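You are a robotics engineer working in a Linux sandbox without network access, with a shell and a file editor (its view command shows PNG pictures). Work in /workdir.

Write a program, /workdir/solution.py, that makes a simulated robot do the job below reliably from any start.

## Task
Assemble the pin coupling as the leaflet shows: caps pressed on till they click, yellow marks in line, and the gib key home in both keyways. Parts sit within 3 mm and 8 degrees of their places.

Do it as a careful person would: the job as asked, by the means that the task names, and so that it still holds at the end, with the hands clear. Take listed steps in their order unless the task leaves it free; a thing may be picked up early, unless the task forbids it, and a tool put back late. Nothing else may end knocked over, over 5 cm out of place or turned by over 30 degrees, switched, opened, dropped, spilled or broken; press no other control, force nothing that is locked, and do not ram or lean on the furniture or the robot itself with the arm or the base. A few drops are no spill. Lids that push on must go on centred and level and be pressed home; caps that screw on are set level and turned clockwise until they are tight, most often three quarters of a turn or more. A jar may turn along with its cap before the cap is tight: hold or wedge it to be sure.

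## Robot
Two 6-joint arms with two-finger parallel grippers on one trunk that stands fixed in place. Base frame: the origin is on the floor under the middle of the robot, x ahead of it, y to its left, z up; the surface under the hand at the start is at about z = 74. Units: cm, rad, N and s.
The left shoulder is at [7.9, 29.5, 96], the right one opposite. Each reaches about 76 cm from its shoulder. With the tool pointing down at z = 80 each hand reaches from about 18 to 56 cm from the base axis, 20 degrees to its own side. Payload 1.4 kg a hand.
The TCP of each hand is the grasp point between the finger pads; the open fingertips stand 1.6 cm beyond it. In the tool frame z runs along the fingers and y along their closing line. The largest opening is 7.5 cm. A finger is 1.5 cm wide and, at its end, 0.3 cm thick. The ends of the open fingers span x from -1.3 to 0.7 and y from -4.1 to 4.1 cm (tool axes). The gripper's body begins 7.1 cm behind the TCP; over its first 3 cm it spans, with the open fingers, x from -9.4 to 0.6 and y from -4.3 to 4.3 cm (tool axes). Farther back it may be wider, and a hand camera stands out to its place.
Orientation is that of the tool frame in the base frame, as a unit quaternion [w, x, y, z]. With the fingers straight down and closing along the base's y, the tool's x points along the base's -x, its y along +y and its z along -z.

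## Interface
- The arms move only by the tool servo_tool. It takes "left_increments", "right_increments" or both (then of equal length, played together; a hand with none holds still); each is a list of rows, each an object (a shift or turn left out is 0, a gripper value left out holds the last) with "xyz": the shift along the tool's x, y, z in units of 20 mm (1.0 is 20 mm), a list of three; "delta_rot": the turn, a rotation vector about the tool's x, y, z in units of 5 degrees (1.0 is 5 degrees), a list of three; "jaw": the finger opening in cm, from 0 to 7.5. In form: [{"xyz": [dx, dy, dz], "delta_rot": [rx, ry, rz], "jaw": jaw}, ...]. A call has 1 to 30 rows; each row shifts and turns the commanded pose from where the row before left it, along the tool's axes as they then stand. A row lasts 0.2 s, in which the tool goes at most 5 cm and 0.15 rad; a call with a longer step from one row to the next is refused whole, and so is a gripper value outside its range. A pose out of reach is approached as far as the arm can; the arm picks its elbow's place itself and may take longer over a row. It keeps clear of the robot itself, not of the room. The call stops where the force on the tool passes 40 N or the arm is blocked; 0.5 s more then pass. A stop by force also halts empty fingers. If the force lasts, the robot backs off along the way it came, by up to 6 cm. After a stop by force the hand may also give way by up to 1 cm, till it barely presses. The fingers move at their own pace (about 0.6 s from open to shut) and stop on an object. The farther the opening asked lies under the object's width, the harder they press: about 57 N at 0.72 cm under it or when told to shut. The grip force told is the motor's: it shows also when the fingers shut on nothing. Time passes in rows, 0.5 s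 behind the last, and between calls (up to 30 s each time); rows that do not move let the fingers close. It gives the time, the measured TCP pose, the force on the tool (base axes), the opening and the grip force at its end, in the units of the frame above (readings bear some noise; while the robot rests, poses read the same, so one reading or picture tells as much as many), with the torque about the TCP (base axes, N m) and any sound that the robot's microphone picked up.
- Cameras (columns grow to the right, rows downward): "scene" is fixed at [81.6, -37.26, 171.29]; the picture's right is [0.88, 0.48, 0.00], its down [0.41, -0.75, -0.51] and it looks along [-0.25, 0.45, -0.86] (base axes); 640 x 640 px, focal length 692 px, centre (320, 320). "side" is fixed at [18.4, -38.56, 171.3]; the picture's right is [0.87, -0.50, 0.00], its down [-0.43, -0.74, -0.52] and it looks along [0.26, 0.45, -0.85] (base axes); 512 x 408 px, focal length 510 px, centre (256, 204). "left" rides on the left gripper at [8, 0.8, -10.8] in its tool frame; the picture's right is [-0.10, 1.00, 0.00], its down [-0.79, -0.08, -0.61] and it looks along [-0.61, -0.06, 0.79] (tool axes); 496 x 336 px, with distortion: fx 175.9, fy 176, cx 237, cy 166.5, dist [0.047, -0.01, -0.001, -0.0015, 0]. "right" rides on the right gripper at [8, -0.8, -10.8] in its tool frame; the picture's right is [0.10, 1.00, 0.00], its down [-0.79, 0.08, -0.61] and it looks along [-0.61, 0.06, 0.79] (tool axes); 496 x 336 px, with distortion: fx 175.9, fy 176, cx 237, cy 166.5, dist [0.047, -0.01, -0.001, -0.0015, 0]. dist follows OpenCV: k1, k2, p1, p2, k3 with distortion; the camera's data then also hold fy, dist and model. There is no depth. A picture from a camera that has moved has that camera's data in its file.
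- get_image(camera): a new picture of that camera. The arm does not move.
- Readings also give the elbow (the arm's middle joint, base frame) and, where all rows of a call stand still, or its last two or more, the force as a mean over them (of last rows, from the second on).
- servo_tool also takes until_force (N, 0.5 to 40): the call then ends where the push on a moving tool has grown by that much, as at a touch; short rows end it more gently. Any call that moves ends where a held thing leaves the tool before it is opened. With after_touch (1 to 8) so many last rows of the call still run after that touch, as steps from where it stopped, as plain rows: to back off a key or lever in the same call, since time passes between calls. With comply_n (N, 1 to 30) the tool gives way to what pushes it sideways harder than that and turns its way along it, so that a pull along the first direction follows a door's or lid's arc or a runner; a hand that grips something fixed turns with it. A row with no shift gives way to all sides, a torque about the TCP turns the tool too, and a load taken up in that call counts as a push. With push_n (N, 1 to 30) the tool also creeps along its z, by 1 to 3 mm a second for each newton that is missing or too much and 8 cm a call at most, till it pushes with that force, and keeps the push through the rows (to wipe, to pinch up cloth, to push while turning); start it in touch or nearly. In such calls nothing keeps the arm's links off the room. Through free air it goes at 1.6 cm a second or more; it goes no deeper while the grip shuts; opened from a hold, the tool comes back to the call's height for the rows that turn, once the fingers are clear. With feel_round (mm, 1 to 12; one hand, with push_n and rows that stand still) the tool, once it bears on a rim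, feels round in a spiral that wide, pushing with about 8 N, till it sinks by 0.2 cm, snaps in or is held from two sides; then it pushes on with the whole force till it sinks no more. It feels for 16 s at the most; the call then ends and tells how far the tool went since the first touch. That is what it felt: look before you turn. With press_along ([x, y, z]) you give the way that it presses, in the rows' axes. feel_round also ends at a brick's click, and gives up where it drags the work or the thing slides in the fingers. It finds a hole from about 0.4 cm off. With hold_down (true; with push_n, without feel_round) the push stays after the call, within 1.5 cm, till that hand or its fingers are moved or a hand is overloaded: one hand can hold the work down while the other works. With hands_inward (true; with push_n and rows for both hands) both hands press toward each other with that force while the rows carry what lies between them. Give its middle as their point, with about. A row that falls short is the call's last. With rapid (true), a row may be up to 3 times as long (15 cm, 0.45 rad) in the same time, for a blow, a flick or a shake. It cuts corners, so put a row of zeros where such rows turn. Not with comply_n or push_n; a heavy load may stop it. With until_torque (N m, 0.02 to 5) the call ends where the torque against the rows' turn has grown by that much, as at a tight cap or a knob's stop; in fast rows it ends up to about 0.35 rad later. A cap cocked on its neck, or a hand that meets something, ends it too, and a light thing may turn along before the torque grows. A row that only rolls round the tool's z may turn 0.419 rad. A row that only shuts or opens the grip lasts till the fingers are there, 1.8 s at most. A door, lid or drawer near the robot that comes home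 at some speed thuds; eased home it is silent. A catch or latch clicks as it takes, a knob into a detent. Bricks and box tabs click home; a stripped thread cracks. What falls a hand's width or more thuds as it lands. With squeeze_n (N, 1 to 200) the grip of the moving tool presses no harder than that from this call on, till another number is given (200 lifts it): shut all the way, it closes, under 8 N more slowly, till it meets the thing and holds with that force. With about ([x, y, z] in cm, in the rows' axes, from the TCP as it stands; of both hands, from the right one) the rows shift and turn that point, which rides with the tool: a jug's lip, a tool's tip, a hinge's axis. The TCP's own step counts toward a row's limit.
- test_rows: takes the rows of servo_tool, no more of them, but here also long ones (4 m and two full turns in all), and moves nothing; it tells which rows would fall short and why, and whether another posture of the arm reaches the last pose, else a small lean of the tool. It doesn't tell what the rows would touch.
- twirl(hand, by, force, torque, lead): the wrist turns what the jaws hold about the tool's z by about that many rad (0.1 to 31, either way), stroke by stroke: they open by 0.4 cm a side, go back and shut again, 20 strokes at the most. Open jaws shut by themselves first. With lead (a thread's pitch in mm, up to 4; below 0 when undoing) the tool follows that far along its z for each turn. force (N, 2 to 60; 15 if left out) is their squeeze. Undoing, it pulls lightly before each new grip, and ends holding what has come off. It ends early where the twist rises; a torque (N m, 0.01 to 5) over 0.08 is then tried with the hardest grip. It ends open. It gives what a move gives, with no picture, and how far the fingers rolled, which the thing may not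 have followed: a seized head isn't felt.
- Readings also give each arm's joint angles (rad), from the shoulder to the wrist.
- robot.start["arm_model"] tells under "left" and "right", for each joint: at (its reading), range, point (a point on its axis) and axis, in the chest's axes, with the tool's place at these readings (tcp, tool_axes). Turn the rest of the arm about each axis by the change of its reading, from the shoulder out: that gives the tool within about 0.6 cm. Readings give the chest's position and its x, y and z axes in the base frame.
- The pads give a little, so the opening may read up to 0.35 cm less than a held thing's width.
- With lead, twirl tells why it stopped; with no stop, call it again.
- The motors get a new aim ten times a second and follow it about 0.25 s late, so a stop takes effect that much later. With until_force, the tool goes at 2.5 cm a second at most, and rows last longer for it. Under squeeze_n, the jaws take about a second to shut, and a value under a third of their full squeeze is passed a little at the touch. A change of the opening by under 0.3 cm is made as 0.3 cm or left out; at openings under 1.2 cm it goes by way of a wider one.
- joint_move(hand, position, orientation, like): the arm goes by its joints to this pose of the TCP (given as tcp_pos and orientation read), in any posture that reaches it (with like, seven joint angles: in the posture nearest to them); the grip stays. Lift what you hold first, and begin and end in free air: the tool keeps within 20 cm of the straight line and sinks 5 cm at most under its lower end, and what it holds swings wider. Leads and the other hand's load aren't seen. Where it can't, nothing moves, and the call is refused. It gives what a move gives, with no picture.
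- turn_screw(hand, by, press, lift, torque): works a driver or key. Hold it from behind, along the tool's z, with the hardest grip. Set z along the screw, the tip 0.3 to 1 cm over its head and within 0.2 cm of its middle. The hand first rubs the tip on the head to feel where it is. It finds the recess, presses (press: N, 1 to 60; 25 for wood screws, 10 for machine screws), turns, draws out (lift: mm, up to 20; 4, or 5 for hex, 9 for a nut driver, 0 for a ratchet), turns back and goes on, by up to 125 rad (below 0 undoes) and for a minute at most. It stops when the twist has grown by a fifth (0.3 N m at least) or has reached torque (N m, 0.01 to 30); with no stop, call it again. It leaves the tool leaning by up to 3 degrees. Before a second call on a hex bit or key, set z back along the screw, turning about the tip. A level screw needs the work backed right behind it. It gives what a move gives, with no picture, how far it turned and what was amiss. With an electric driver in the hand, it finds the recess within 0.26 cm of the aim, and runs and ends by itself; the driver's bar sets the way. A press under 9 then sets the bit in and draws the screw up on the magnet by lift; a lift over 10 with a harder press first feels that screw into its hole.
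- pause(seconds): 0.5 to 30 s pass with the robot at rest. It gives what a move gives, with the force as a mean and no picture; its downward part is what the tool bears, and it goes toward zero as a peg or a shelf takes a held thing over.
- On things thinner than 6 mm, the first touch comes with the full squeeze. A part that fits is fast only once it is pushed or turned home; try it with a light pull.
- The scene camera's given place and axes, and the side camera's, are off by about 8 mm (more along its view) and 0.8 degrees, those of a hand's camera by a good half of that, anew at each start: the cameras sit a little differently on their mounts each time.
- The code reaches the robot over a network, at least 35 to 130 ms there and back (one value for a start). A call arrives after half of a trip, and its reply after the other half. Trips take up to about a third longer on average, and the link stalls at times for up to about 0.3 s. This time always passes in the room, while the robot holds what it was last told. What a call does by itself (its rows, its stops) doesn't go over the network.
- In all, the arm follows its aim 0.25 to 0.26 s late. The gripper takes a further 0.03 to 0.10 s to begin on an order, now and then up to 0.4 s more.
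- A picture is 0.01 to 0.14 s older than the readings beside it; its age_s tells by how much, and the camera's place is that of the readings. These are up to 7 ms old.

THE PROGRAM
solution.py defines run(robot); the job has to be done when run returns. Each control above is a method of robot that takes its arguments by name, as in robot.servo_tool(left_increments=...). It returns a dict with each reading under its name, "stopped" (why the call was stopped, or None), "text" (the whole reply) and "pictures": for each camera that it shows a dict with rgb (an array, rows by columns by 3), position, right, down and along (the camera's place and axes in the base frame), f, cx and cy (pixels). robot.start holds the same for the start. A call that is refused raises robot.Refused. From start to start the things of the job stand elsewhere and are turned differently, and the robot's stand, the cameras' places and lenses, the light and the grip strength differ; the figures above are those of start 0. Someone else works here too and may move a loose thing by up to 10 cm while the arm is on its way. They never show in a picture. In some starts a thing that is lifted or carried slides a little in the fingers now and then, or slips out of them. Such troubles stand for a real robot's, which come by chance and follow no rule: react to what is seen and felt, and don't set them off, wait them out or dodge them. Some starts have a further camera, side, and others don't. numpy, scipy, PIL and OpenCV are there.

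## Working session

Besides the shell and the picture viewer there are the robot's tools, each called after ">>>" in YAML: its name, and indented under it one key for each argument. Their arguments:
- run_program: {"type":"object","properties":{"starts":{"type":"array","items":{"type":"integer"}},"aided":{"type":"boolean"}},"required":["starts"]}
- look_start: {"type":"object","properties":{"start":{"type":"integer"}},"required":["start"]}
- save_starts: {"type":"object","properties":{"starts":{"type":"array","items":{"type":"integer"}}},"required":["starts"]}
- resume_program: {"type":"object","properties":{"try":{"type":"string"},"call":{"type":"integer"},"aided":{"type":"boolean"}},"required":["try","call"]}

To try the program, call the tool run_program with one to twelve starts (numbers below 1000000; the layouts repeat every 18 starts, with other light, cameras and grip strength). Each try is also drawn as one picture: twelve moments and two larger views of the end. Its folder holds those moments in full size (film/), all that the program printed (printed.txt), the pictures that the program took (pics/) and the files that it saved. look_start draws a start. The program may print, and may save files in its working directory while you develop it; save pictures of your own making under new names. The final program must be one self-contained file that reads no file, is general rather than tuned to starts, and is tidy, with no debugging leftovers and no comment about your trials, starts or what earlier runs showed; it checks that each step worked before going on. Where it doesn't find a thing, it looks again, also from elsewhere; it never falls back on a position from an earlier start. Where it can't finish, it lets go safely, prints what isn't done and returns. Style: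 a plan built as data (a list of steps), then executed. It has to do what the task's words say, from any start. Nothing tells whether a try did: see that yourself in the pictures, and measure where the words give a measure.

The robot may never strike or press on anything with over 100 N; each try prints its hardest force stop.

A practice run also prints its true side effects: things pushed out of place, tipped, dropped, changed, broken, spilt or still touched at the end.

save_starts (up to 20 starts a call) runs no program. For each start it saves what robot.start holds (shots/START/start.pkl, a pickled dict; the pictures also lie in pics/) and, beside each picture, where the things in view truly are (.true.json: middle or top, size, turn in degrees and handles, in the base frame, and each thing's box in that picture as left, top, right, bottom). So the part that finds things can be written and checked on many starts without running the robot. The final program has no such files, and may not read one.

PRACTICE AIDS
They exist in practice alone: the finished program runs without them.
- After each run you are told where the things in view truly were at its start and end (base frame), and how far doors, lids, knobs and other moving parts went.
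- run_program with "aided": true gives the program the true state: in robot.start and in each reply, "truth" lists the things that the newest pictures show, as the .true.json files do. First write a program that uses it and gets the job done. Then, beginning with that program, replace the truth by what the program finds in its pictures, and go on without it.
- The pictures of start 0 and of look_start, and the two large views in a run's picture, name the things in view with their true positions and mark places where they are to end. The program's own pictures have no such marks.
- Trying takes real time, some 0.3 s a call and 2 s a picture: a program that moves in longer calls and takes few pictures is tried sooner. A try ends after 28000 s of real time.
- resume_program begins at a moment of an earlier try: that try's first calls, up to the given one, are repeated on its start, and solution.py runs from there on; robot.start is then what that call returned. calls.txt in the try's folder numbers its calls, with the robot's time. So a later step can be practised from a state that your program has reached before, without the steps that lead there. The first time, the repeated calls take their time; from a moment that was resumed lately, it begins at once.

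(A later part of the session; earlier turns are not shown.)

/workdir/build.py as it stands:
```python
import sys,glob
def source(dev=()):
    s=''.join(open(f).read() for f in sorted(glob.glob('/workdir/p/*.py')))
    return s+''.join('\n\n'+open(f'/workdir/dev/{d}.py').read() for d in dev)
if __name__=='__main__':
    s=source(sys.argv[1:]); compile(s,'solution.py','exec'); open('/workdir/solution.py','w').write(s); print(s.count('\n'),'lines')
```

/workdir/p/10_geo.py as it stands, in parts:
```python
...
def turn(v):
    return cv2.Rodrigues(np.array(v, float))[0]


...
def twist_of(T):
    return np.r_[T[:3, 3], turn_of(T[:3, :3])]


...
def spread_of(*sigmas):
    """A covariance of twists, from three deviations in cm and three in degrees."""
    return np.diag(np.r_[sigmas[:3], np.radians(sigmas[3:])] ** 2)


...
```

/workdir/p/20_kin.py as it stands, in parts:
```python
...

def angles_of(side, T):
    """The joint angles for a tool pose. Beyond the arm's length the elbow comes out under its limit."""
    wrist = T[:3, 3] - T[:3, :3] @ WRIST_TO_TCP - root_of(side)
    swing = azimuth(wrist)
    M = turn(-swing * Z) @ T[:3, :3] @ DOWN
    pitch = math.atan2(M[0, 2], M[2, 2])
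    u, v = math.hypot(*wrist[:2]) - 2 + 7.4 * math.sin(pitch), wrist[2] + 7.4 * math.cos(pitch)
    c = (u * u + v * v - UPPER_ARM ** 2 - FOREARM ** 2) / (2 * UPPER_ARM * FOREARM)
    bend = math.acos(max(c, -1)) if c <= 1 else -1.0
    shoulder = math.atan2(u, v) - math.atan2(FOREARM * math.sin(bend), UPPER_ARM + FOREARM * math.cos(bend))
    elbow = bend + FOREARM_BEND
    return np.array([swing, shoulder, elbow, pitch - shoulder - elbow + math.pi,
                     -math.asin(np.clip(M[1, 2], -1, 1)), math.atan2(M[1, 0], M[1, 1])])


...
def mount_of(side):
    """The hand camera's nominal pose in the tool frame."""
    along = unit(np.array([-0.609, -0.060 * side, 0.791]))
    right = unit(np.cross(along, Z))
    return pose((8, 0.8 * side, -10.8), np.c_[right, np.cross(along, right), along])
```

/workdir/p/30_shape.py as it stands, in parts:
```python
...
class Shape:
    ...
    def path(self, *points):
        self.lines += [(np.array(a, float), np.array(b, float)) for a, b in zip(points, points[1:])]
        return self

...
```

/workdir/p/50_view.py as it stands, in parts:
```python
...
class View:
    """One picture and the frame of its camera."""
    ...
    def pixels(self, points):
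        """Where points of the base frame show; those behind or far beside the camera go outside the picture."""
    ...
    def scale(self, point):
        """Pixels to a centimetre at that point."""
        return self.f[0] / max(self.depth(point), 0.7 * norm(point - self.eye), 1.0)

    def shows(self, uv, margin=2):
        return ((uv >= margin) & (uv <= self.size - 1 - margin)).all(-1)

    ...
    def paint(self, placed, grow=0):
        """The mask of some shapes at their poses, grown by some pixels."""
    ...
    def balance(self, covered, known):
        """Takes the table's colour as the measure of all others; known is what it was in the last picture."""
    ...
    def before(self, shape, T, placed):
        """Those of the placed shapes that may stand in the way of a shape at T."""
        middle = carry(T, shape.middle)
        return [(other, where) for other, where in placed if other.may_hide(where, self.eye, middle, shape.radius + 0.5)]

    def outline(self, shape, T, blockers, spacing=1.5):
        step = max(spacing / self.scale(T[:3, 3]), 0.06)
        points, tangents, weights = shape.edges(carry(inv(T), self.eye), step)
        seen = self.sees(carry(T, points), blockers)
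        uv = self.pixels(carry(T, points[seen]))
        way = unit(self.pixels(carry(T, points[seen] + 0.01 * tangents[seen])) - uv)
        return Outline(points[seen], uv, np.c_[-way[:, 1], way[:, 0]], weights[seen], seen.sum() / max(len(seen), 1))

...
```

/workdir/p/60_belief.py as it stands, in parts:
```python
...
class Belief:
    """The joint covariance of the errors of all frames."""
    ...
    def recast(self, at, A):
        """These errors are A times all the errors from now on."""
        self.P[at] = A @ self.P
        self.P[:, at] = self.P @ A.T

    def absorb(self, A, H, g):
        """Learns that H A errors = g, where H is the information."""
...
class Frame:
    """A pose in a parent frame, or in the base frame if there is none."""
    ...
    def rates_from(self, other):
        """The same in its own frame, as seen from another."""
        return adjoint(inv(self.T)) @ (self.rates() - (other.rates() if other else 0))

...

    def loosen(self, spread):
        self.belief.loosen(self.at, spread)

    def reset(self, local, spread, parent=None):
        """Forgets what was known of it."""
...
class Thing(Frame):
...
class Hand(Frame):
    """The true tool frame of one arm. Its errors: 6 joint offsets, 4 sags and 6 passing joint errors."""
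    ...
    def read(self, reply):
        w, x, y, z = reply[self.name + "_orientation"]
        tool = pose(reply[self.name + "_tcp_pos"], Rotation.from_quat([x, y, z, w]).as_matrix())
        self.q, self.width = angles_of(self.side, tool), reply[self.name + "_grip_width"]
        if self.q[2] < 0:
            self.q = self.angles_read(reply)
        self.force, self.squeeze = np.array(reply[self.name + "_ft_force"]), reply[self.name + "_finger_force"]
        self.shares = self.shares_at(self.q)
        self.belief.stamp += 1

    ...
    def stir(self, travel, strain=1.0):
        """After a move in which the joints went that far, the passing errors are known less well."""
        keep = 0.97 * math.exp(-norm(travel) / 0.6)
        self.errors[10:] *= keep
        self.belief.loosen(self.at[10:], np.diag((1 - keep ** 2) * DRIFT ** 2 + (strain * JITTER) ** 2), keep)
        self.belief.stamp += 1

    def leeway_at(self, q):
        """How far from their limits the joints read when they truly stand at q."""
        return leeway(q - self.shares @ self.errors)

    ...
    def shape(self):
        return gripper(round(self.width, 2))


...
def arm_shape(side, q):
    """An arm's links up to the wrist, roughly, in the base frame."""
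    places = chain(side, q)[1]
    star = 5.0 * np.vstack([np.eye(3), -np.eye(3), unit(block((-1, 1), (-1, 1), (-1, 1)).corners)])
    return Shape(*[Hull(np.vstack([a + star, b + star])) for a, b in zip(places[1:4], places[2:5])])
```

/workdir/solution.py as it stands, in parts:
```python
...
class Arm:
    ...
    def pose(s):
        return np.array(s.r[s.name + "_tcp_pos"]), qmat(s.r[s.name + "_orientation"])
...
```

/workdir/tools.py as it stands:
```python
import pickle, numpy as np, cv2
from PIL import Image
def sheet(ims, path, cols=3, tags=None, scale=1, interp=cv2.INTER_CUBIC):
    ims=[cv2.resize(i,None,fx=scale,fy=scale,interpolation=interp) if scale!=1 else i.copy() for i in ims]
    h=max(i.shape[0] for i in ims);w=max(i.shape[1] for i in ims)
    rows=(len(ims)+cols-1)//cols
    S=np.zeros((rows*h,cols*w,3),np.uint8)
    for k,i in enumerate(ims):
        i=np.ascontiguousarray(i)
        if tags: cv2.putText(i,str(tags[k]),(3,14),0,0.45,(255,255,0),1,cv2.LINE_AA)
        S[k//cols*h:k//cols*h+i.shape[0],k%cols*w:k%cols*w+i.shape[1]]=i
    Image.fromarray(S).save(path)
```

```bash
cd /workdir; python3 - <<'E'
import pickle,numpy as np
L=pickle.load(open('runs/005_start0/log.pkl','rb'))
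e=L[3]
print({k:v for k,v in e['pic'].items() if k!='rgb'})
print(e['read'])
s=pickle.load(open('shots/3/start.pkl','rb'))
print(s.keys()); print({c:{k:v for k,v in p.items() if k!='rgb'} for c,p in s['pictures'].items()})
for i in range(18):
    s=pickle.load(open(f'shots/{i}/start.pkl','rb'))
    print(i,[(c,np.round(p['position']).tolist(),round(p['f']),p['rgb'].shape[:2]) for c,p in s['pictures'].items() if c in('scene','side')], s['left_tcp_pos'], s['right_tcp_pos'])
E
cat shots/3/pics/000_scene.true.json | head -50
```

```text
{'position': array([39.  , 33.5 , 95.56]), 'right': array([0.9634, 0.2638, 0.0481]), 'down': array([ 0.0655, -0.4053,  0.9119]), 'along': array([ 0.26  , -0.8753, -0.4077]), 'f': 175.9, 'cx': 237.0, 'cy': 166.5, 'fy': 176.0, 'dist': array([ 0.047 , -0.01  , -0.001 , -0.0015,  0.    ]), 'model': 'radial', 'age_s': 0.026}
{'stopped': None, 'clock': 17.7, 'left_tcp_pos': [42.51, 21.87, 89.83], 'left_orientation': [0.201, 0.554, 0.796, -0.138], 'left_ft_force': [1.1, -0.7, 0.4], 'left_ft_torque': [0.03, 0.03, 0.05], 'left_grip_width': 7.5, 'left_finger_force': 0.1, 'left_joint angles': [0.126, 0.288, 0.0, 1.827, 0.78, 1.138, -1.038], 'left_elbow': [15.39, 28.81, 121.32], 'right_tcp_pos': [27.91, -45.01, 97.1], 'right_orientation': [-0.001, 0.002, 1.0, -0.004], 'right_ft_force': [-0.3, -0.4, 0.0], 'right_ft_torque': [-0.03, 0.01, -0.02], 'right_grip_width': 7.5, 'right_finger_force': 0.0, 'right_joint angles': [-0.515, 0.117, 0.0, 1.738, 1.285, 1.58, -0.511], 'right_elbow': [10.38, -32.5, 122.18], "left joints allow a turn about the tool's z of": [0.873, -3.316], 'chest position': [0.0, -0.01, 96.0], 'chest axes': [[1.0, 0.0, 0.0], [0.0, 1.0, 0.0], [0.0, 0.0, 1.0]]}
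dict_keys(['stopped', 'text', 'clock', 'left_tcp_pos', 'left_orientation', 'left_ft_force', 'left_ft_torque', 'left_grip_width', 'left_finger_force', 'left_joint angles', 'left_elbow', 'right_tcp_pos', 'right_orientation', 'right_ft_force', 'right_ft_torque', 'right_grip_width', 'right_finger_force', 'right_joint angles', 'right_elbow', 'chest position', 'chest axes', 'pictures', 'arm_model'])
{'scene': {'position': array([ 28.47,  26.94, 180.14]), 'right': array([-0.873 , -0.4878,  0.    ]), 'down': array([-0.4588,  0.8211, -0.3395]), 'along': array([ 0.1656, -0.2964, -0.9406]), 'f': 719.0, 'cx': 320.0, 'cy': 320.0, 'age_s': 0.059}, 'right': {'position': array([ 19.57, -19.67, 112.81]), 'right': array([-0.0999,  0.9949,  0.0057]), 'down': array([0.7865, 0.0754, 0.613 ]), 'along': array([ 0.6094,  0.0657, -0.79  ]), 'f': 175.9, 'cx': 237.0, 'cy': 166.5, 'fy': 176.0, 'dist': array([ 0.047 , -0.01  , -0.001 , -0.0015,  0.    ]), 'model': 'radial', 'age_s': 0.041}, 'left': {'position': array([ 19.66,  44.42, 108.3 ]), 'right': array([0.0909, 0.9958, 0.0096]), 'down': array([ 0.7874, -0.0778,  0.6116]), 'along': array([ 0.6098, -0.048 , -0.791 ]), 'f': 175.9, 'cx': 237.0, 'cy': 166.5, 'fy': 176.0, 'dist': array([ 0.047 , -0.01  , -0.001 , -0.0015,  0.    ]), 'model': 'radial', 'age_s': 0.036}, 'side': {'position': array([ 78.88, -87.85, 179.71]), 'right': array([0.93  , 0.3676, 0.    ]), 'down': array([ 0.2768, -0.7002, -0.6581]), 'along': array([-0.2419,  0.612 , -0.753 ]), 'f': 560.5, 'cx': 256.0, 'cy': 204.0, 'age_s': 0.071}}
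0 [('scene', [82.0, -37.0, 171.0], 692, (640, 640)), ('side', [18.0, -39.0, 171.0], 510, (408, 512))] [32.35, 22.52, 97.64] [29.88, -39.54, 97.32]
1 [('scene', [-3.0, -64.0, 138.0], 738, (640, 640)), ('side', [82.0, -55.0, 150.0], 457, (408, 512))] [24.71, 47.73, 97.54] [26.23, -7.41, 100.36]
2 [('scene', [81.0, 40.0, 166.0], 629, (640, 640)), ('side', [10.0, 4.0, 181.0], 425, (408, 512))] [28.99, 41.88, 97.5] [36.13, -25.61, 97.63]
3 [('scene', [28.0, 27.0, 180.0], 719, (640, 640)), ('side', [79.0, -88.0, 180.0], 560, (408, 512))] [27.63, 43.78, 97.49] [27.56, -18.79, 101.95]
4 [('scene', [83.0, -55.0, 166.0], 721, (640, 640)), ('side', [9.0, 40.0, 170.0], 393, (408, 512))] [27.82, 43.93, 97.53] [28.41, -17.54, 100.61]
5 [('scene', [62.0, 47.0, 158.0], 617, (640, 640)), ('side', [14.0, -90.0, 109.0], 542, (408, 512))] [26.63, 6.04, 97.65] [29.27, -16.11, 97.63]
6 [('scene', [92.0, 51.0, 159.0], 756, (640, 640)), ('side', [34.0, 23.0, 185.0], 478, (408, 512))] [24.59, 47.76, 97.51] [27.43, -44.35, 100.3]
7 [('scene', [6.0, -83.0, 148.0], 588, (640, 640)), ('side', [74.0, -116.0, 168.0], 560, (408, 512))] [32.03, 9.52, 97.65] [30.41, -13.76, 100.46]
8 [('scene', [12.0, -106.0, 111.0], 794, (640, 640)), ('side', [70.0, 31.0, 166.0], 414, (408, 512))] [31.22, 11.99, 97.64] [30.09, -14.45, 97.64]
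9 [('scene', [83.0, -65.0, 143.0], 872, (640, 640)), ('side', [26.0, -1.0, 181.0], 434, (408, 512))] [30.47, 25.22, 102.76] [29.39, -40.64, 97.42]
10 [('scene', [72.0, 51.0, 160.0], 608, (640, 640)), ('side', [5.0, -74.0, 186.0], 560, (408, 512))] [32.09, 23.18, 102.41] [28.94, -41.3, 97.65]
11 [('scene', [75.0, 31.0, 169.0], 649, (640, 640)), ('side', [25.0, -64.0, 169.0], 361, (408, 512))] [29.7, 15.18, 97.64] [25.95, -45.97, 100.6]
12 [('scene', [87.0, -61.0, 138.0], 674, (640, 640)), ('side', [8.0, 28.0, 210.0], 560, (408, 512))] [31.23, 24.35, 97.61] [31.92, -9.88, 97.64]
13 [('scene', [65.0, -71.0, 153.0], 640, (640, 640)), ('side', [7.0, -70.0, 200.0], 560, (408, 512))] [33.48, 20.99, 97.61] [29.19, -41.34, 97.47]
14 [('scene', [87.0, -46.0, 163.0], 599, (640, 640)), ('side', [25.0, -63.0, 166.0], 391, (408, 512))] [25.32, 10.17, 102.0] [26.46, -45.35, 102.23]
15 [('scene', [53.0, -75.0, 143.0], 729, (640, 640)), ('side', [13.0, 33.0, 215.0], 492, (408, 512))] [34.32, 19.57, 97.64] [32.15, -9.61, 97.64]
16 [('scene', [50.0, -105.0, 170.0], 879, (640, 640)), ('side', [1.0, -84.0, 117.0], 478, (408, 512))] [35.47, 25.94, 97.66] [26.74, -6.04, 97.6]
17 [('scene', [87.0, -38.0, 164.0], 647, (640, 640)), ('side', [27.0, 43.0, 164.0], 469, (408, 512))] [25.48, 9.75, 102.07] [30.58, -13.75, 97.68]
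{"time_s": 0.0, "things": [{"name": "drive pin", "centre": [43.6, 11.6, 76.2], "size": [1.6, 1.6, 4.5], "yaw": 29.0, "tilt": 0, "foot_top_z": [74.0, 78.5], "box": [291, 416, 302, 428]}, {"name": "brass pin washer", "centre": [49.5, 27.3, 76.2], "size": [2.2, 2.2, 0.4], "yaw": -93.0, "tilt": 0, "foot_top_z": [76.0, 76.4], "box": [197, 490, 213, 506]}, {"name": "rubber buffer", "centre": [34.3, -25.3, 74.8], "size": [2.2, 2.2, 1.6], "yaw": -138.0, "tilt": 0, "foot_top_z": [74.0, 75.6], "box": [451, 246, 466, 262]}, {"name": "drive pin", "centre": [34.7, 0.8, 76.2], "size": [1.6, 1.6, 4.5], "yaw": 91.0, "tilt": 0, "foot_top_z": [74.0, 78.5], "box": [377, 382, 388, 394]}, {"name": "brass pin washer", "centre": [49.2, 22.5, 76.2], "size": [2.2, 2.2, 0.4], "yaw": -93.0, "tilt": 0, "foot_top_z": [76.0, 76.4], "box": [217, 461, 232, 477]}, {"name": "rubber buffer", "centre": [54.7, -42.9, 74.8], "size": [2.2, 2.2, 1.6], "yaw": -160.0, "tilt": 0, "foot_top_z": [74.0, 75.6], "box": [389, 114, 402, 130]}, {"name": "drive pin", "centre": [68.2, 20.7, 76.2], "size": [1.6, 1.6, 4.5], "yaw": 169.0, "tilt": 0, "foot_top_z": [74.0, 78.5], "box": [117, 390, 130, 403]}, {"name": "brass pin washer", "centre": [49.0, 17.7, 76.2], "size": [2.2, 2.2, 0.4], "yaw": -93.0, "tilt": 0, "foot_top_z": [76.0, 76.4], "box": [235, 433, 251, 448]}, {"name": "rubber buffer", "centre": [48.8, -22.7, 74.8], "size": [2.2, 2.2, 1.6], "yaw": -117.0, "tilt": 0, "foot_top_z": [74.0, 75.6], "box": [364, 220, 378, 236]}, {"name": "drive pin", "centre": [39.2, -22.0, 76.2], "size": [1.6, 1.6, 4.5], "yaw": -147.0, "tilt": 0, "foot_top_z": [74.0, 78.5], "box": [418, 245, 428, 261]}, {"name": "brass pin washer", "centre": [48.7, 13.0, 76.2], "size": [2.2, 2.2, 0.4], "yaw": -93.0, "tilt": 0, "foot_top_z": [76.0, 76.4],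 "box": [254, 406, 269, 421]}, {"name": "rubber buffer", "centre": [33.3, -38.9, 74.8], "size": [2.2, 2.2, 1.6], "yaw": 68.0, "tilt": 0, "foot_top_z": [74.0, 75.6]}, {"name": "centring piece", "centre": [66.5, 2.2, 75.1], "size": [3.2, 3.2, 2.2], "yaw": 161.0, "tilt": 0, "foot_top_z": [74.0, 76.2], "box": [189, 293, 210, 313]}, {"name": "upper coupling half", "centre": [60.6, -28.7, 75.7], "size": [9.8, 9.8, 3.4], "yaw": -48.0, "tilt": 0, "foot_top_z": [74.0, 77.4], "box": [297, 144, 355, 198]}, {"name": "keywayed shaft", "centre": [69.3, 15.5, 77.1], "size": [1.9, 2.0, 6.2], "yaw": 87.0, "tilt": 0, "foot_top_z": [74.0, 80.2], "box": [123, 350, 146, 374]}, {"name": "gib key", "centre": [56.1, 8.4, 76.5], "size": [1.4, 0.6, 3.9], "yaw": -94.0, "tilt": 2, "foot_top_z": [74.6, 78.5], "box": [229, 355, 238, 370]}]}
```

```bash
cd /workdir; python3 - <<'E'
import re
s=open('p/60_belief.py').read()
s=s.replace("""        if self.q[2] < 0:
            self.q = self.angles_read(reply)
""","")
s=s.replace('''    def loosen(self, spread):
        self.belief.loosen(self.at, spread)

    def reset''','''    def copy(self):
        """A frame that stays where this one is now."""
        twin = Frame(self.belief, self.T, np.zeros((6, 6)))
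        self.belief.recast(twin.at, self.rates_from(None))
        return twin

    def loosen(self, spread):
        self.belief.loosen(self.at, spread)

    def reset''')
open('p/60_belief.py','w').write(s)
s=open('p/20_kin.py').read()
print(s[s.index('def angles_of'):s.index('def leeway')])
E
cat > /workdir/off.py <<'E'
import sys,pickle,json,time
sys.path.insert(0,'/workdir')
from build import source
from tools import sheet
exec(compile(source(),'solution.py','exec'))
open('/workdir/v/solution.py','w').write(source())
np.set_printoptions(precision=2,suppress=True,linewidth=200)
def draw(view,placed,S=2,box=None,flip=False,blockers=None,colour=(0,255,0)):
    im=(255*(view.rgb/255.)**0.7).astype(np.uint8)
    x0,y0,x1,y1=box or (0,0,*view.size)
    x0,y0=max(int(x0),0),max(int(y0),0)
    im=np.ascontiguousarray(im[y0:int(y1),x0:int(x1)])
    if S>20: S=S/max(im.shape[:2])
    im=cv2.resize(im,None,fx=S,fy=S,interpolation=cv2.INTER_CUBIC)
    for sh,T in placed:
        if not(sh.rims or sh.lines): continue
        l=view.outline(sh,T,view.before(sh,T,[x for x in (blockers or placed) if x[0] is not sh or not np.allclose(x[1],T)]),max(1.0,5/S))
        for u in l.uv: cv2.circle(im,tuple((((u-[x0,y0]+0.5)*S-0.5)*16).astype(int).tolist()),10,colour,-1,cv2.LINE_AA,4)
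    return im[::-1,::-1] if flip else im
def around(view,p,r):
    u=view.pixels(np.array(p,float)); k=view.scale(np.array(p,float))*r
    return (u[0]-k,u[1]-k,u[0]+k,u[1]+k)
E
python3 - <<'E'
exec(open('/workdir/off.py').read())
ims=[]
for i in (0,4,8,12):
    s=pickle.load(open(f'/workdir/shots/{i}/start.pkl','rb'))
    b=Belief()
    for c in ('scene','left'):
        p=s['pictures'][c]
        v=View(p,Frame(b,pose(p['position'],np.c_[p['right'],p['down'],p['along']]),np.eye(6)))
        v.balance(np.zeros(v.rgb.shape[:2],bool),None)
        C=v.colours
        m=np.dstack([C['red']+C['tan']+.6*C['grey'],.7*C['tan']+.6*C['grey'],C['dark']+.6*C['grey']])
        ims+=[cv2.resize(p['rgb'],(480,480*p['rgb'].shape[0]//p['rgb'].shape[1])),cv2.resize((np.clip(m,0,1)*255).astype(np.uint8),(480,480*p['rgb'].shape[0]//p['rgb'].shape[1]))]
sheet(ims,'/workdir/v/a.png',4)
E
```

```text
def angles_of(side, T):
    """The joint angles for a tool pose. Beyond the arm's length the elbow comes out under its limit."""
    wrist = T[:3, 3] - T[:3, :3] @ WRIST_TO_TCP - root_of(side)
    swing = azimuth(wrist)
    M = turn(-swing * Z) @ T[:3, :3] @ DOWN
    pitch = math.atan2(M[0, 2], M[2, 2])
    u, v = math.hypot(*wrist[:2]) - 2 + 7.4 * math.sin(pitch), wrist[2] + 7.4 * math.cos(pitch)
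    c = (u * u + v * v - UPPER_ARM ** 2 - FOREARM ** 2) / (2 * UPPER_ARM * FOREARM)
    bend = math.acos(max(c, -1)) if c <= 1 else -1.0
    shoulder = math.atan2(u, v) - math.atan2(FOREARM * math.sin(bend), UPPER_ARM + FOREARM * math.cos(bend))
    elbow = bend + FOREARM_BEND
    return np.array([swing, shoulder, elbow, pitch - shoulder - elbow + math.pi,
                     -math.asin(np.clip(M[1, 2], -1, 1)), math.atan2(M[1, 0], M[1, 1])])
```

View /workdir/v/a.png

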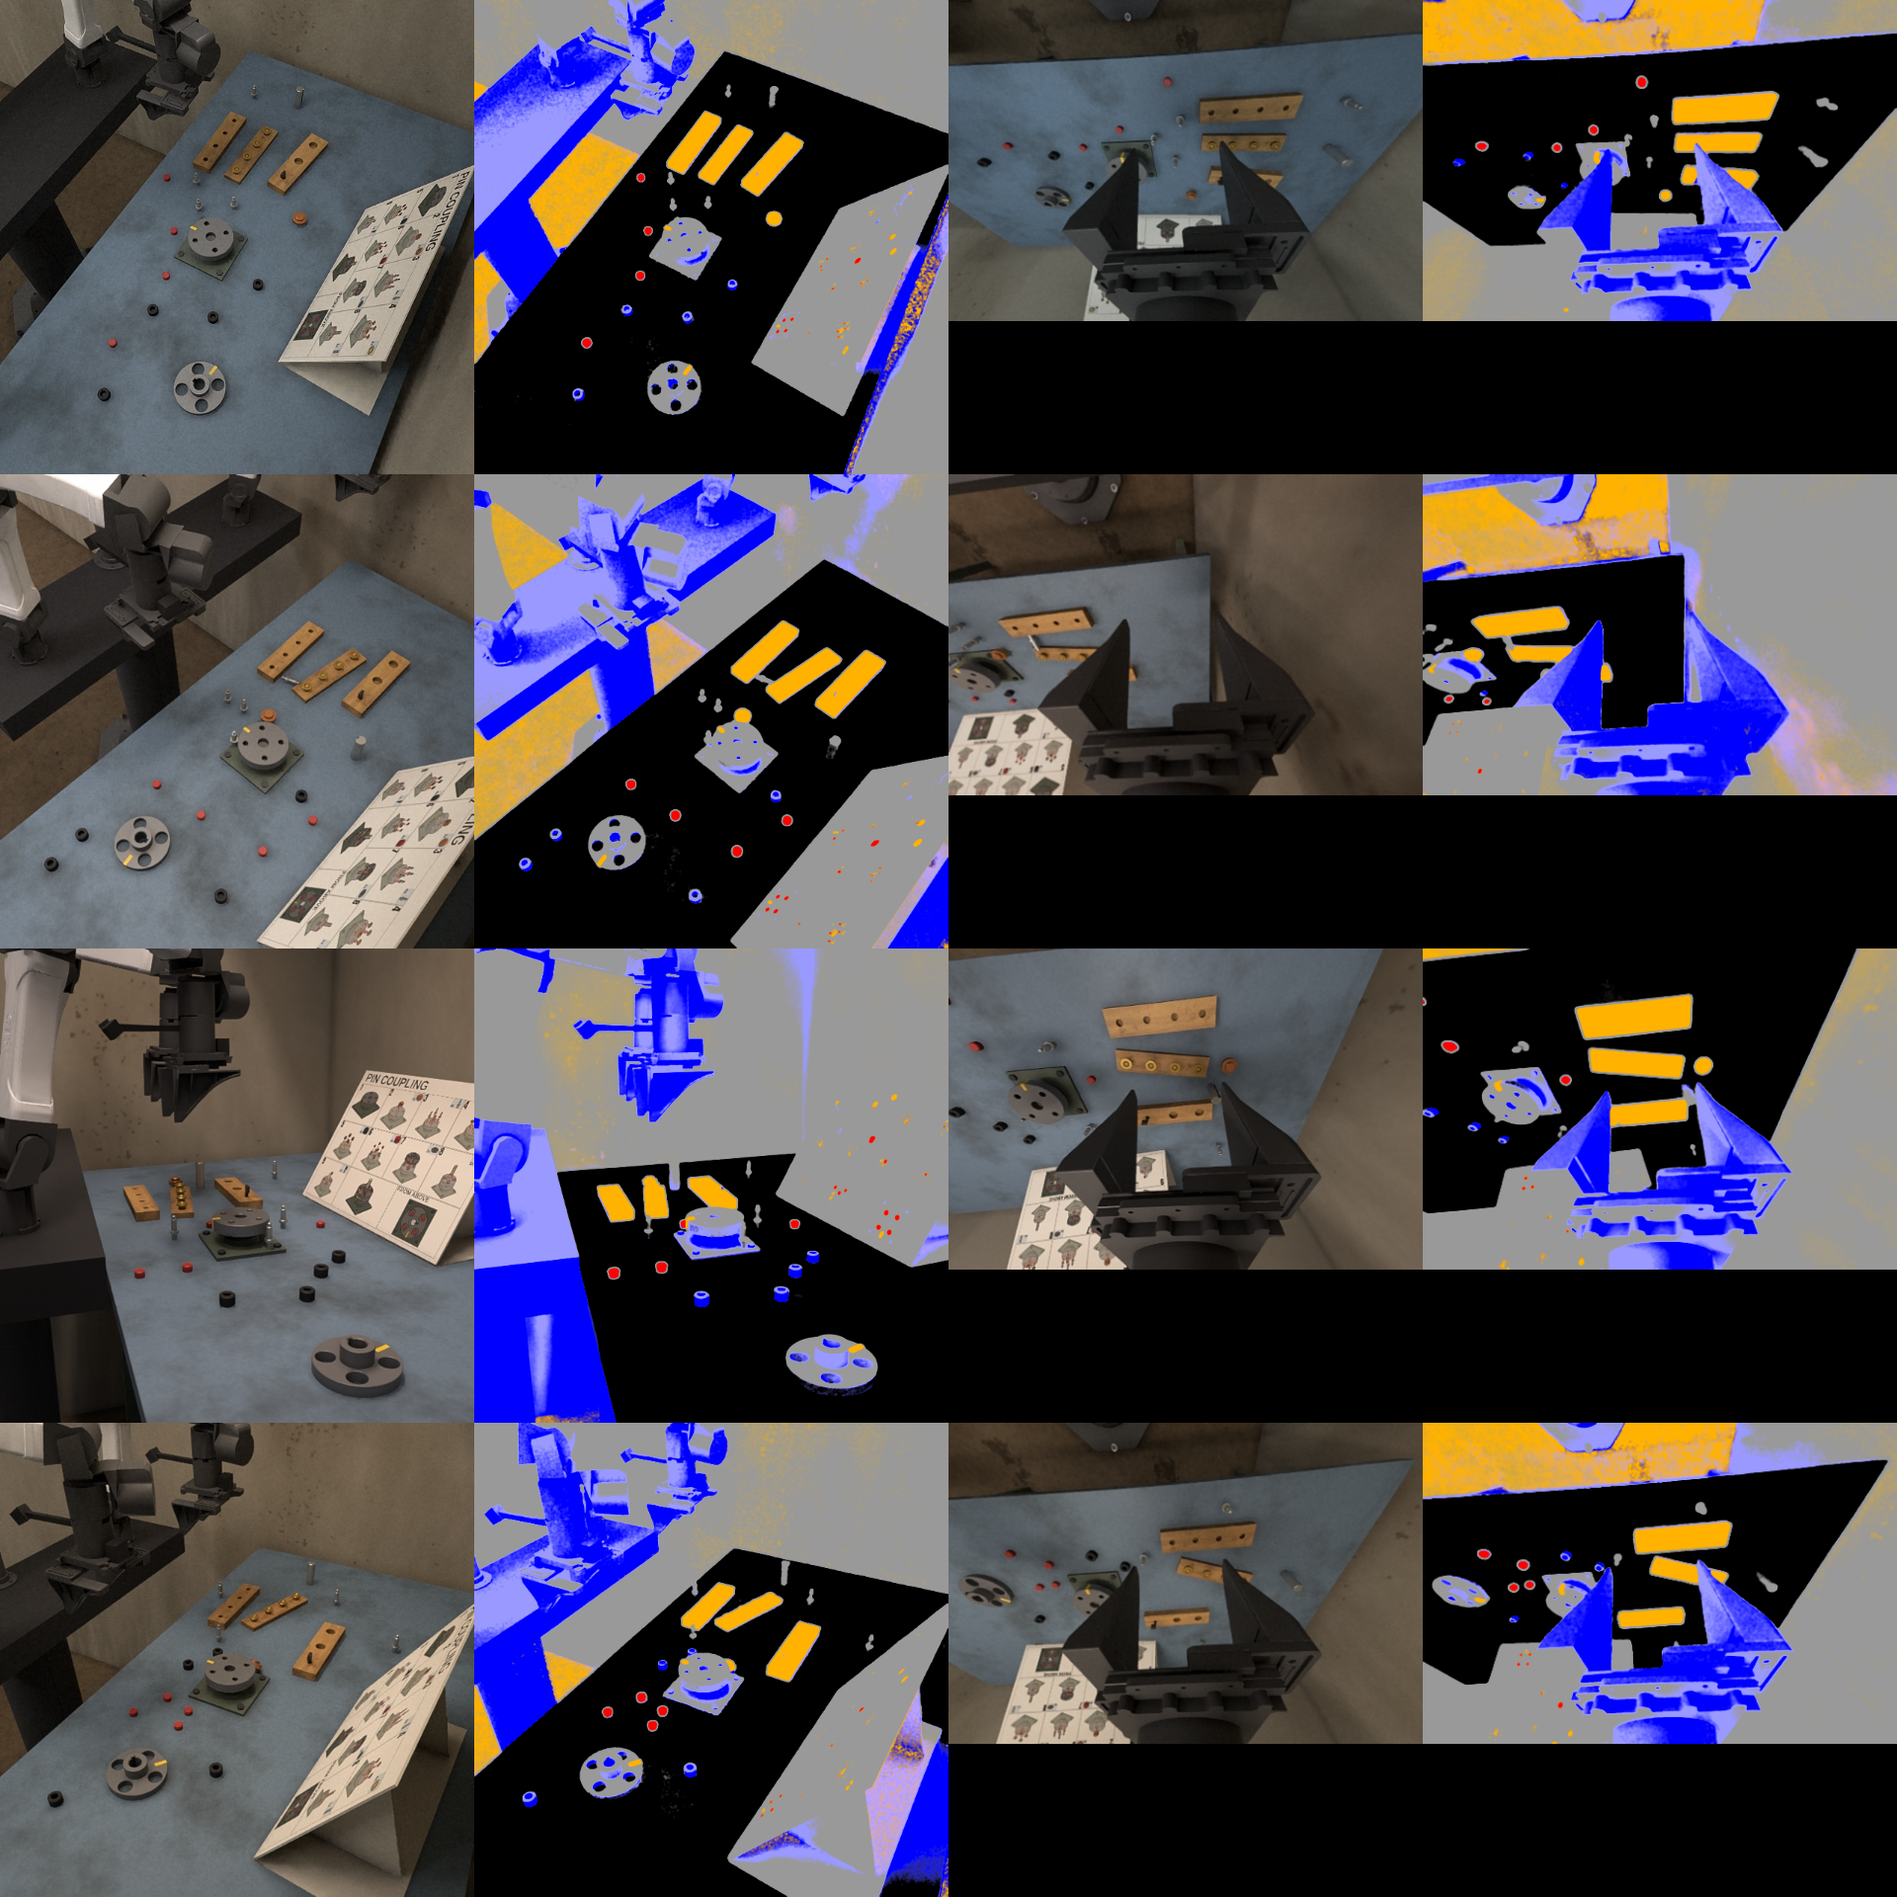

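```bash
cd /workdir; cat > p/70_scene.py <<'E'


# ---------------------------------------------------------------- the scene

FLAT = spread_of(0, 0, 0.015, 0.15, 0.15, 0)        # how truly a thing stands on the table
UNKNOWN = spread_of(2, 2, 0, 0, 0, 10)
GOOD_RATE, GOOD_MERIT, MOST_SURPRISE = 0.35, 1.0, 30


class Scene:
    """The things and the hands, kept up to date from pictures."""

    def __init__(self, robot):
        self.robot, self.belief, self.things, self.table_colours = robot, Belief(), [], {}
        self.hands = {name: Hand(self.belief, name, robot.start) for name in SIDES}
        self.cameras = {name: hand.camera for name, hand in self.hands.items()}
        for name, picture in robot.start["pictures"].items():
            if name not in self.cameras:
                axes = Rotation.from_matrix(np.c_[picture["right"], picture["down"], picture["along"]])
                self.cameras[name] = Frame(self.belief, pose(picture["position"], axes.as_matrix()),
                                           spread_of(0.7, 0.7, 1.3, 0.7, 0.7, 0.7))

    def all(self, *kinds):
        return [thing for thing in self.things if thing.kind in kinds]

    def placed(self, but=None):
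        return [(thing.kind.shape, thing.T) for thing in self.things if thing is not but]

    def picture(self, camera, picture=None):
        view = View(picture or self.robot.get_image(camera=camera)["pictures"][camera], self.cameras[camera])
        shapes = [(hand.shape, hand.T) for hand in self.hands.values()]
        shapes += [(arm_shape(hand.side, hand.true_q), pose()) for name, hand in self.hands.items() if name != camera]
        view.robot = [(shape, inv(view.frame.T) @ T) for shape, T in shapes]
        view.balance(view.paint(shapes + self.placed(), 4), self.table_colours.get(camera))
        self.table_colours[camera] = view.table_colour
        return view

    def blockers(self, view, shape, T, but=None):
        return view.before(shape, T, self.placed(but) + [(other, view.frame.T @ at) for other, at in view.robot])

    def sight(self, view, thing):
        """Fits a thing in a picture and learns from the fit if it is sound."""
        shape, A = thing.kind.shape, thing.rates_from(view.frame)
        fit = view.fit(shape, thing.T, A @ self.belief.P @ A.T, self.blockers(view, shape, thing.T, thing))
        if fit and fit.rate > GOOD_RATE and fit.surprise < MOST_SURPRISE:
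            self.belief.absorb(A, fit.H, fit.g)
            return fit
        return None

    def sight_fingers(self, view, hand):
        A = hand.rates_from(view.frame)
        fit = view.fit(hand.shape, hand.T, A @ self.belief.P @ A.T, [])
        if fit and fit.rate > GOOD_RATE:
            self.belief.absorb(A, fit.H, fit.g)
        return fit
E
cat > t1.py <<'E'
exec(open('/workdir/off.py').read())
BXY={0:[51,8.8],1:[51.9,2.1],2:[46,-6],3:[50,-13],4:[51,-12],5:[42,-5],6:[56,-1.4],7:[51,-12],8:[41,-17],9:[51,3],10:[51,-3],11:[47,-5],12:[50,5],13:[51,-.4],14:[51,-6],15:[52,-1],16:[46,3.9],17:[50,-7]}
class R: pass
def calib(st,verbose=True):
    L=pickle.load(open(f'/workdir/runs/005_start{st}/log.pkl','rb'))
    r=R(); r.start=pickle.load(open(f'/workdir/shots/{st}/start.pkl','rb'))
    S=Scene(r)
    base=Thing(S.belief,BASE,pose([*BXY[st],TABLE],turn(math.pi*Z)),FLAT+spread_of(1.5,1.5,0,0,0,3)); S.things.append(base)
    views=[]
    for c in ('scene','side'):
        v=S.picture(c,r.start['pictures'][c]); f=S.sight(v,base); views.append(v)
        if verbose: print(c,f and (round(f.rate,2),round(f.surprise,1)),base.T[:3,3])
    for e in L:
        h=S.hands[e['arm']]; q=h.q; h.read(e['read']); h.stir(h.q-q)
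        t=time.time(); v=S.picture(e['cam'],e['pic'])
        ff=S.sight_fingers(v,h) if h.width>1 else None
        before=inv(h.T)@base.T
        f=S.sight(v,base)
        if f and f.surprise>6: S.sight(v,base)
        if verbose and e['tag']=='cal': print(e['arm'],e['tag'],ff and (round(ff.rate,2),round(ff.surprise,1)),f and (round(f.rate,2),round(f.surprise,1)),twist_of(inv(before)@inv(h.T)@base.T)*[1,1,1,57,57,57],base.T[:3,3],round(time.time()-t,2))
        if f and e['tag']=='cal':
            v.frame=Frame(Belief(),v.frame.T@np.eye(4),np.eye(6)); v.rel=inv(base.T)@v.frame.T; v.truth=e['truth']; views.append(v)
    for v in views[2:]: v.frame=Frame(Belief(),base.T@v.rel,np.eye(6))
    return S,base,views
if __name__=='__main__':
    S,base,views=calib(0)
    for h in S.hands.values(): print(np.degrees(h.errors), twist_of(inv(mount_of(h.side))@h.camera.local))
E
python3 t1.py
```

```text
scene (np.float64(0.79), np.float64(3.3)) [50.84  8.64 74.  ]
side (np.float64(0.79), np.float64(1.3)) [50.57  8.77 74.  ]
left cal (np.float64(0.85), np.float64(2.8)) (np.float64(0.63), np.float64(2.2)) [-0.59  0.11 -0.9  -1.11 -0.43 -1.43] [51.2   8.76 74.  ] 0.1
left cal (np.float64(0.91), np.float64(0.0)) (np.float64(0.83), np.float64(6.0)) [ 0.05 -0.54  1.09 -0.23  0.   -0.47] [51.29  8.83 74.  ] 0.12
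left cal (np.float64(0.9), np.float64(0.1)) (np.float64(0.81), np.float64(1.6)) [-0.02  0.23  0.12  0.21  0.14 -0.04] [51.29  8.84 74.  ] 0.09
left cal (np.float64(0.92), np.float64(0.1)) (np.float64(0.75), np.float64(5.1)) [ 0.2   0.55  0.18  0.75 -0.13 -0.23] [51.36  8.77 74.  ] 0.08
left cal (np.float64(0.9), np.float64(0.1)) (np.float64(0.83), np.float64(0.7)) [-0.06 -0.05  0.06 -0.06  0.11  0.22] [51.31  8.73 74.  ] 0.08
left cal (np.float64(0.89), np.float64(0.0)) (np.float64(0.77), np.float64(4.6)) [ 0.24  0.27  0.06  0.53 -0.31  0.05] [51.21  8.74 74.  ] 0.09
left cal (np.float64(0.95), np.float64(0.0)) (np.float64(0.8), np.float64(1.9)) [-0.01  0.22  0.1   0.17  0.13 -0.12] [51.15  8.7  74.  ] 0.1
left cal (np.float64(0.92), np.float64(0.1)) (np.float64(0.84), np.float64(2.2)) [ 0.07 -0.08  0.05 -0.08 -0.16 -0.28] [51.14  8.69 74.  ] 0.11
left cal (np.float64(0.89), np.float64(0.0)) (np.float64(0.82), np.float64(0.6)) [-0.13 -0.02  0.06  0.04  0.18  0.14] [51.13  8.67 74.  ] 0.08
left cal (np.float64(0.9), np.float64(0.0)) (np.float64(0.82), np.float64(0.8)) [-0.03  0.08  0.06  0.24  0.08 -0.04] [51.21  8.7  74.  ] 0.09
left cal (np.float64(0.92), np.float64(0.0)) (np.float64(0.79), np.float64(3.3)) [-0.13  0.11 -0.    0.19  0.14  0.44] [51.23  8.68 74.  ] 0.09
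left cal (np.float64(0.88), np.float64(0.0)) (np.float64(0.77), np.float64(7.3)) [ 0.19  0.41 -0.03  0.37 -0.18 -0.45] [51.22  8.7  74.  ] 0.11
left cal (np.float64(0.96), np.float64(0.0)) (np.float64(0.83), np.float64(1.5)) [-0.08  0.15 -0.03  0.16  0.1  -0.2 ] [51.21  8.7  74.  ] 0.09
left cal (np.float64(0.84), np.float64(0.0)) (np.float64(0.83), np.float64(1.1)) [ 0.17 -0.   -0.04 -0.03 -0.25  0.09] [51.22  8.7  74.  ] 0.1
left cal (np.float64(0.94), np.float64(0.0)) (np.float64(0.81), np.float64(1.2)) [-0.07  0.06  0.02 -0.03  0.14 -0.18] [51.24  8.7  74.  ] 0.07
left cal (np.float64(0.9), np.float64(0.6)) (np.float64(0.83), np.float64(8.8)) [ 0.29  0.52 -0.04  0.47 -0.21 -0.45] [51.19  8.59 74.  ] 0.11
left cal (np.float64(0.96), np.float64(0.0)) (np.float64(0.84), np.float64(3.2)) [-0.13 -0.28  0.   -0.28  0.13  0.17] [51.18  8.57 74.  ] 0.09
left cal (np.float64(0.93), np.float64(0.1)) (np.float64(0.74), np.float64(6.3)) [ 0.31  0.28 -0.    0.27 -0.36 -0.16] [51.16  8.57 74.  ] 0.11
left cal (np.float64(0.94), np.float64(0.0)) (np.float64(0.83), np.float64(3.0)) [-0.02 -0.19 -0.02 -0.05 -0.1   0.16] [51.13  8.59 74.  ] 0.09
left cal (np.float64(0.93), np.float64(0.0)) (np.float64(0.81), np.float64(5.8)) [ 0.22  0.25  0.07  0.25 -0.32 -0.22] [51.16  8.62 74.  ] 0.1
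right cal (np.float64(0.88), np.float64(1.0)) (np.float64(0.81), np.float64(1.2)) [ 0.09 -1.26  0.03 -2.65 -0.74 -0.23] [51.18  8.54 74.  ] 0.26
right cal (np.float64(0.89), np.float64(0.2)) (np.float64(0.78), np.float64(1.6)) [ 0.21  0.05 -0.07  0.36 -0.2   0.26] [51.21  8.61 74.  ] 0.1
right cal (np.float64(0.94), np.float64(0.1)) (np.float64(0.79), np.float64(3.7)) [ 0.09 -0.32  0.05 -0.29  0.03  0.29] [51.22  8.64 74.  ] 0.08
right cal (np.float64(0.82), np.float64(0.1)) (np.float64(0.76), np.float64(4.4)) [ 0.15  0.06 -0.44  0.2  -0.29  0.06] [51.22  8.67 74.  ] 0.07
right cal (np.float64(0.92), np.float64(0.1)) (np.float64(0.81), np.float64(1.6)) [ 0.13 -0.13 -0.11 -0.17 -0.19  0.11] [51.21  8.66 74.  ] 0.08
right cal (np.float64(0.9), np.float64(0.0)) (np.float64(0.76), np.float64(0.8)) [-0.06  0.17 -0.01  0.21  0.07 -0.15] [51.21  8.66 74.  ] 0.08
right cal (np.float64(0.88), np.float64(0.0)) (np.float64(0.77), np.float64(1.3)) [ 0.03 -0.22  0.04 -0.28 -0.01  0.13] [51.21  8.66 74.  ] 0.05
right cal (np.float64(0.89), np.float64(0.0)) (np.float64(0.77), np.float64(2.0)) [ 0.12  0.09 -0.09  0.21 -0.12 -0.19] [51.21  8.67 74.  ] 0.09
right cal (np.float64(0.91), np.float64(0.1)) (np.float64(0.75), np.float64(2.2)) [-0.08 -0.03 -0.06 -0.16 -0.01 -0.08] [51.2   8.67 74.  ] 0.08
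right cal (np.float64(0.82), np.float64(0.2)) (np.float64(0.78), np.float64(6.9)) [ 0.16 -0.53 -0.11 -0.49 -0.13  0.47] [51.15  8.63 74.  ] 0.09
right cal (np.float64(0.93), np.float64(0.0)) (np.float64(0.79), np.float64(0.7)) [ 0.16 -0.01 -0.03 -0.02 -0.25  0.01] [51.16  8.64 74.  ] 0.08
right cal (np.float64(0.92), np.float64(0.2)) (np.float64(0.78), np.float64(5.6)) [ 0.21  0.18  0.07  0.28 -0.29  0.16] [51.12  8.56 74.  ] 0.12
right cal (np.float64(0.89), np.float64(0.0)) (np.float64(0.78), np.float64(1.2)) [ 0.02 -0.19  0.02 -0.13  0.04  0.22] [51.11  8.56 74.  ] 0.09
right cal (np.float64(0.92), np.float64(0.0)) (np.float64(0.76), np.float64(0.9)) [-0.08  0.09 -0.04  0.02  0.02 -0.22] [51.11  8.56 74.  ] 0.09
right cal (np.float64(0.9), np.float64(0.0)) (np.float64(0.77), np.float64(0.3)) [ 0.04  0.02 -0.    0.05 -0.04 -0.04] [51.11  8.56 74.  ] 0.09
right cal (np.float64(0.85), np.float64(0.1)) (np.float64(0.76), np.float64(1.1)) [ 0.07 -0.18 -0.01 -0.21 -0.07  0.13] [51.1   8.55 74.  ] 0.09
right cal (np.float64(0.95), np.float64(0.0)) (np.float64(0.75), np.float64(0.9)) [ 0.12  0.   -0.05 -0.01 -0.27 -0.1 ] [51.11  8.57 74.  ] 0.1
right cal (np.float64(0.86), np.float64(0.0)) (np.float64(0.76), np.float64(1.0)) [ 0.13 -0.05  0.    0.01 -0.16 -0.04] [51.12  8.58 74.  ] 0.1
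right cal (np.float64(0.88), np.float64(0.1)) (np.float64(0.76), np.float64(1.9)) [-0.12 -0.28  0.29 -0.36  0.26  0.11] [51.11  8.57 74.  ] 0.06
right cal (np.float64(0.91), np.float64(0.1)) (np.float64(0.77), np.float64(6.2)) [-0.13  0.39 -0.04  0.27  0.01 -0.63] [51.09  8.57 74.  ] 0.13
[-0.18 -2.01 -0.15 -0.76  0.03  2.21  0.92  1.01  0.49  3.55  0.09 -0.16 -0.07  0.19  0.03 -0.07] [-0.12 -0.1  -0.42  0.   -0.01 -0.  ]
[ 0.02 -2.67 -0.41  0.77 -1.56  0.91  1.7   0.98 -0.23  2.19 -0.06 -0.23 -0.21  0.08  0.36 -0.18] [-0.22 -0.05 -0.06  0.01  0.    0.  ]
```

```bash
cd /workdir; cat > t2.py <<'E'
exec(open('/workdir/t1.py').read().split("if __name__")[0])
S,base,views=calib(0,False)
def rect(v,c,z,hx,hy,res=25):
    gx=np.arange(-hx,hx,1/res); gy=np.arange(-hy,hy,1/res)
    P=np.stack(np.broadcast_arrays(c[0]-gx[:,None],c[1]-gy[None,:],z),-1)
    im=np.clip(v.read(v.rgb,v.pixels(P),cv2.INTER_CUBIC),0,255); im=(255*(im/255)**.7).astype(np.uint8)
    return im
ims=[];tags=[]
c=np.array([47,36,76.])
cand=[(norm(v.eye-c),i) for i,v in enumerate(views) if v.shows(v.pixels(np.array([[40,28,76.],[58,44,76]]))).all()]
for d,i in sorted(cand)[:6]:
    v=views[i]; ims.append(rect(v,c,76,14,14)); tags.append((i,v.eye.round().tolist()))
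sheet(ims,'v/a.png',3,tags)
for t in json.load(open('shots/0/pics/000_scene.true.json'))['things']:
    if 'washer' in t['name'] or 'key' in t['name']: print(t)
E
python3 t2.py
```

```text
{'name': 'brass pin washer', 'centre': [46.9, 43.9, 76.2], 'size': [2.2, 2.2, 0.4], 'yaw': -93.0, 'tilt': 0, 'foot_top_z': [76.0, 76.4], 'box': [354, 172, 366, 182]}
{'name': 'brass pin washer', 'centre': [46.6, 39.1, 76.2], 'size': [2.2, 2.2, 0.4], 'yaw': -93.0, 'tilt': 0, 'foot_top_z': [76.0, 76.4], 'box': [341, 188, 353, 199]}
{'name': 'brass pin washer', 'centre': [46.4, 34.3, 76.2], 'size': [2.2, 2.2, 0.4], 'yaw': -93.0, 'tilt': 0, 'foot_top_z': [76.0, 76.4], 'box': [327, 205, 340, 216]}
{'name': 'brass pin washer', 'centre': [46.1, 29.5, 76.2], 'size': [2.2, 2.2, 0.4], 'yaw': -93.0, 'tilt': 0, 'foot_top_z': [76.0, 76.4], 'box': [313, 223, 326, 234]}
{'name': 'keywayed shaft', 'centre': [49.2, 57.2, 77.1], 'size': [1.9, 2.0, 6.2], 'yaw': 2.0, 'tilt': 0, 'foot_top_z': [74.0, 80.2], 'box': [396, 117, 410, 148]}
{'name': 'gib key', 'centre': [56.8, 32.4, 76.5], 'size': [1.4, 0.6, 3.9], 'yaw': -99.0, 'tilt': 2, 'foot_top_z': [74.6, 78.5], 'box': [378, 230, 386, 242]}
```

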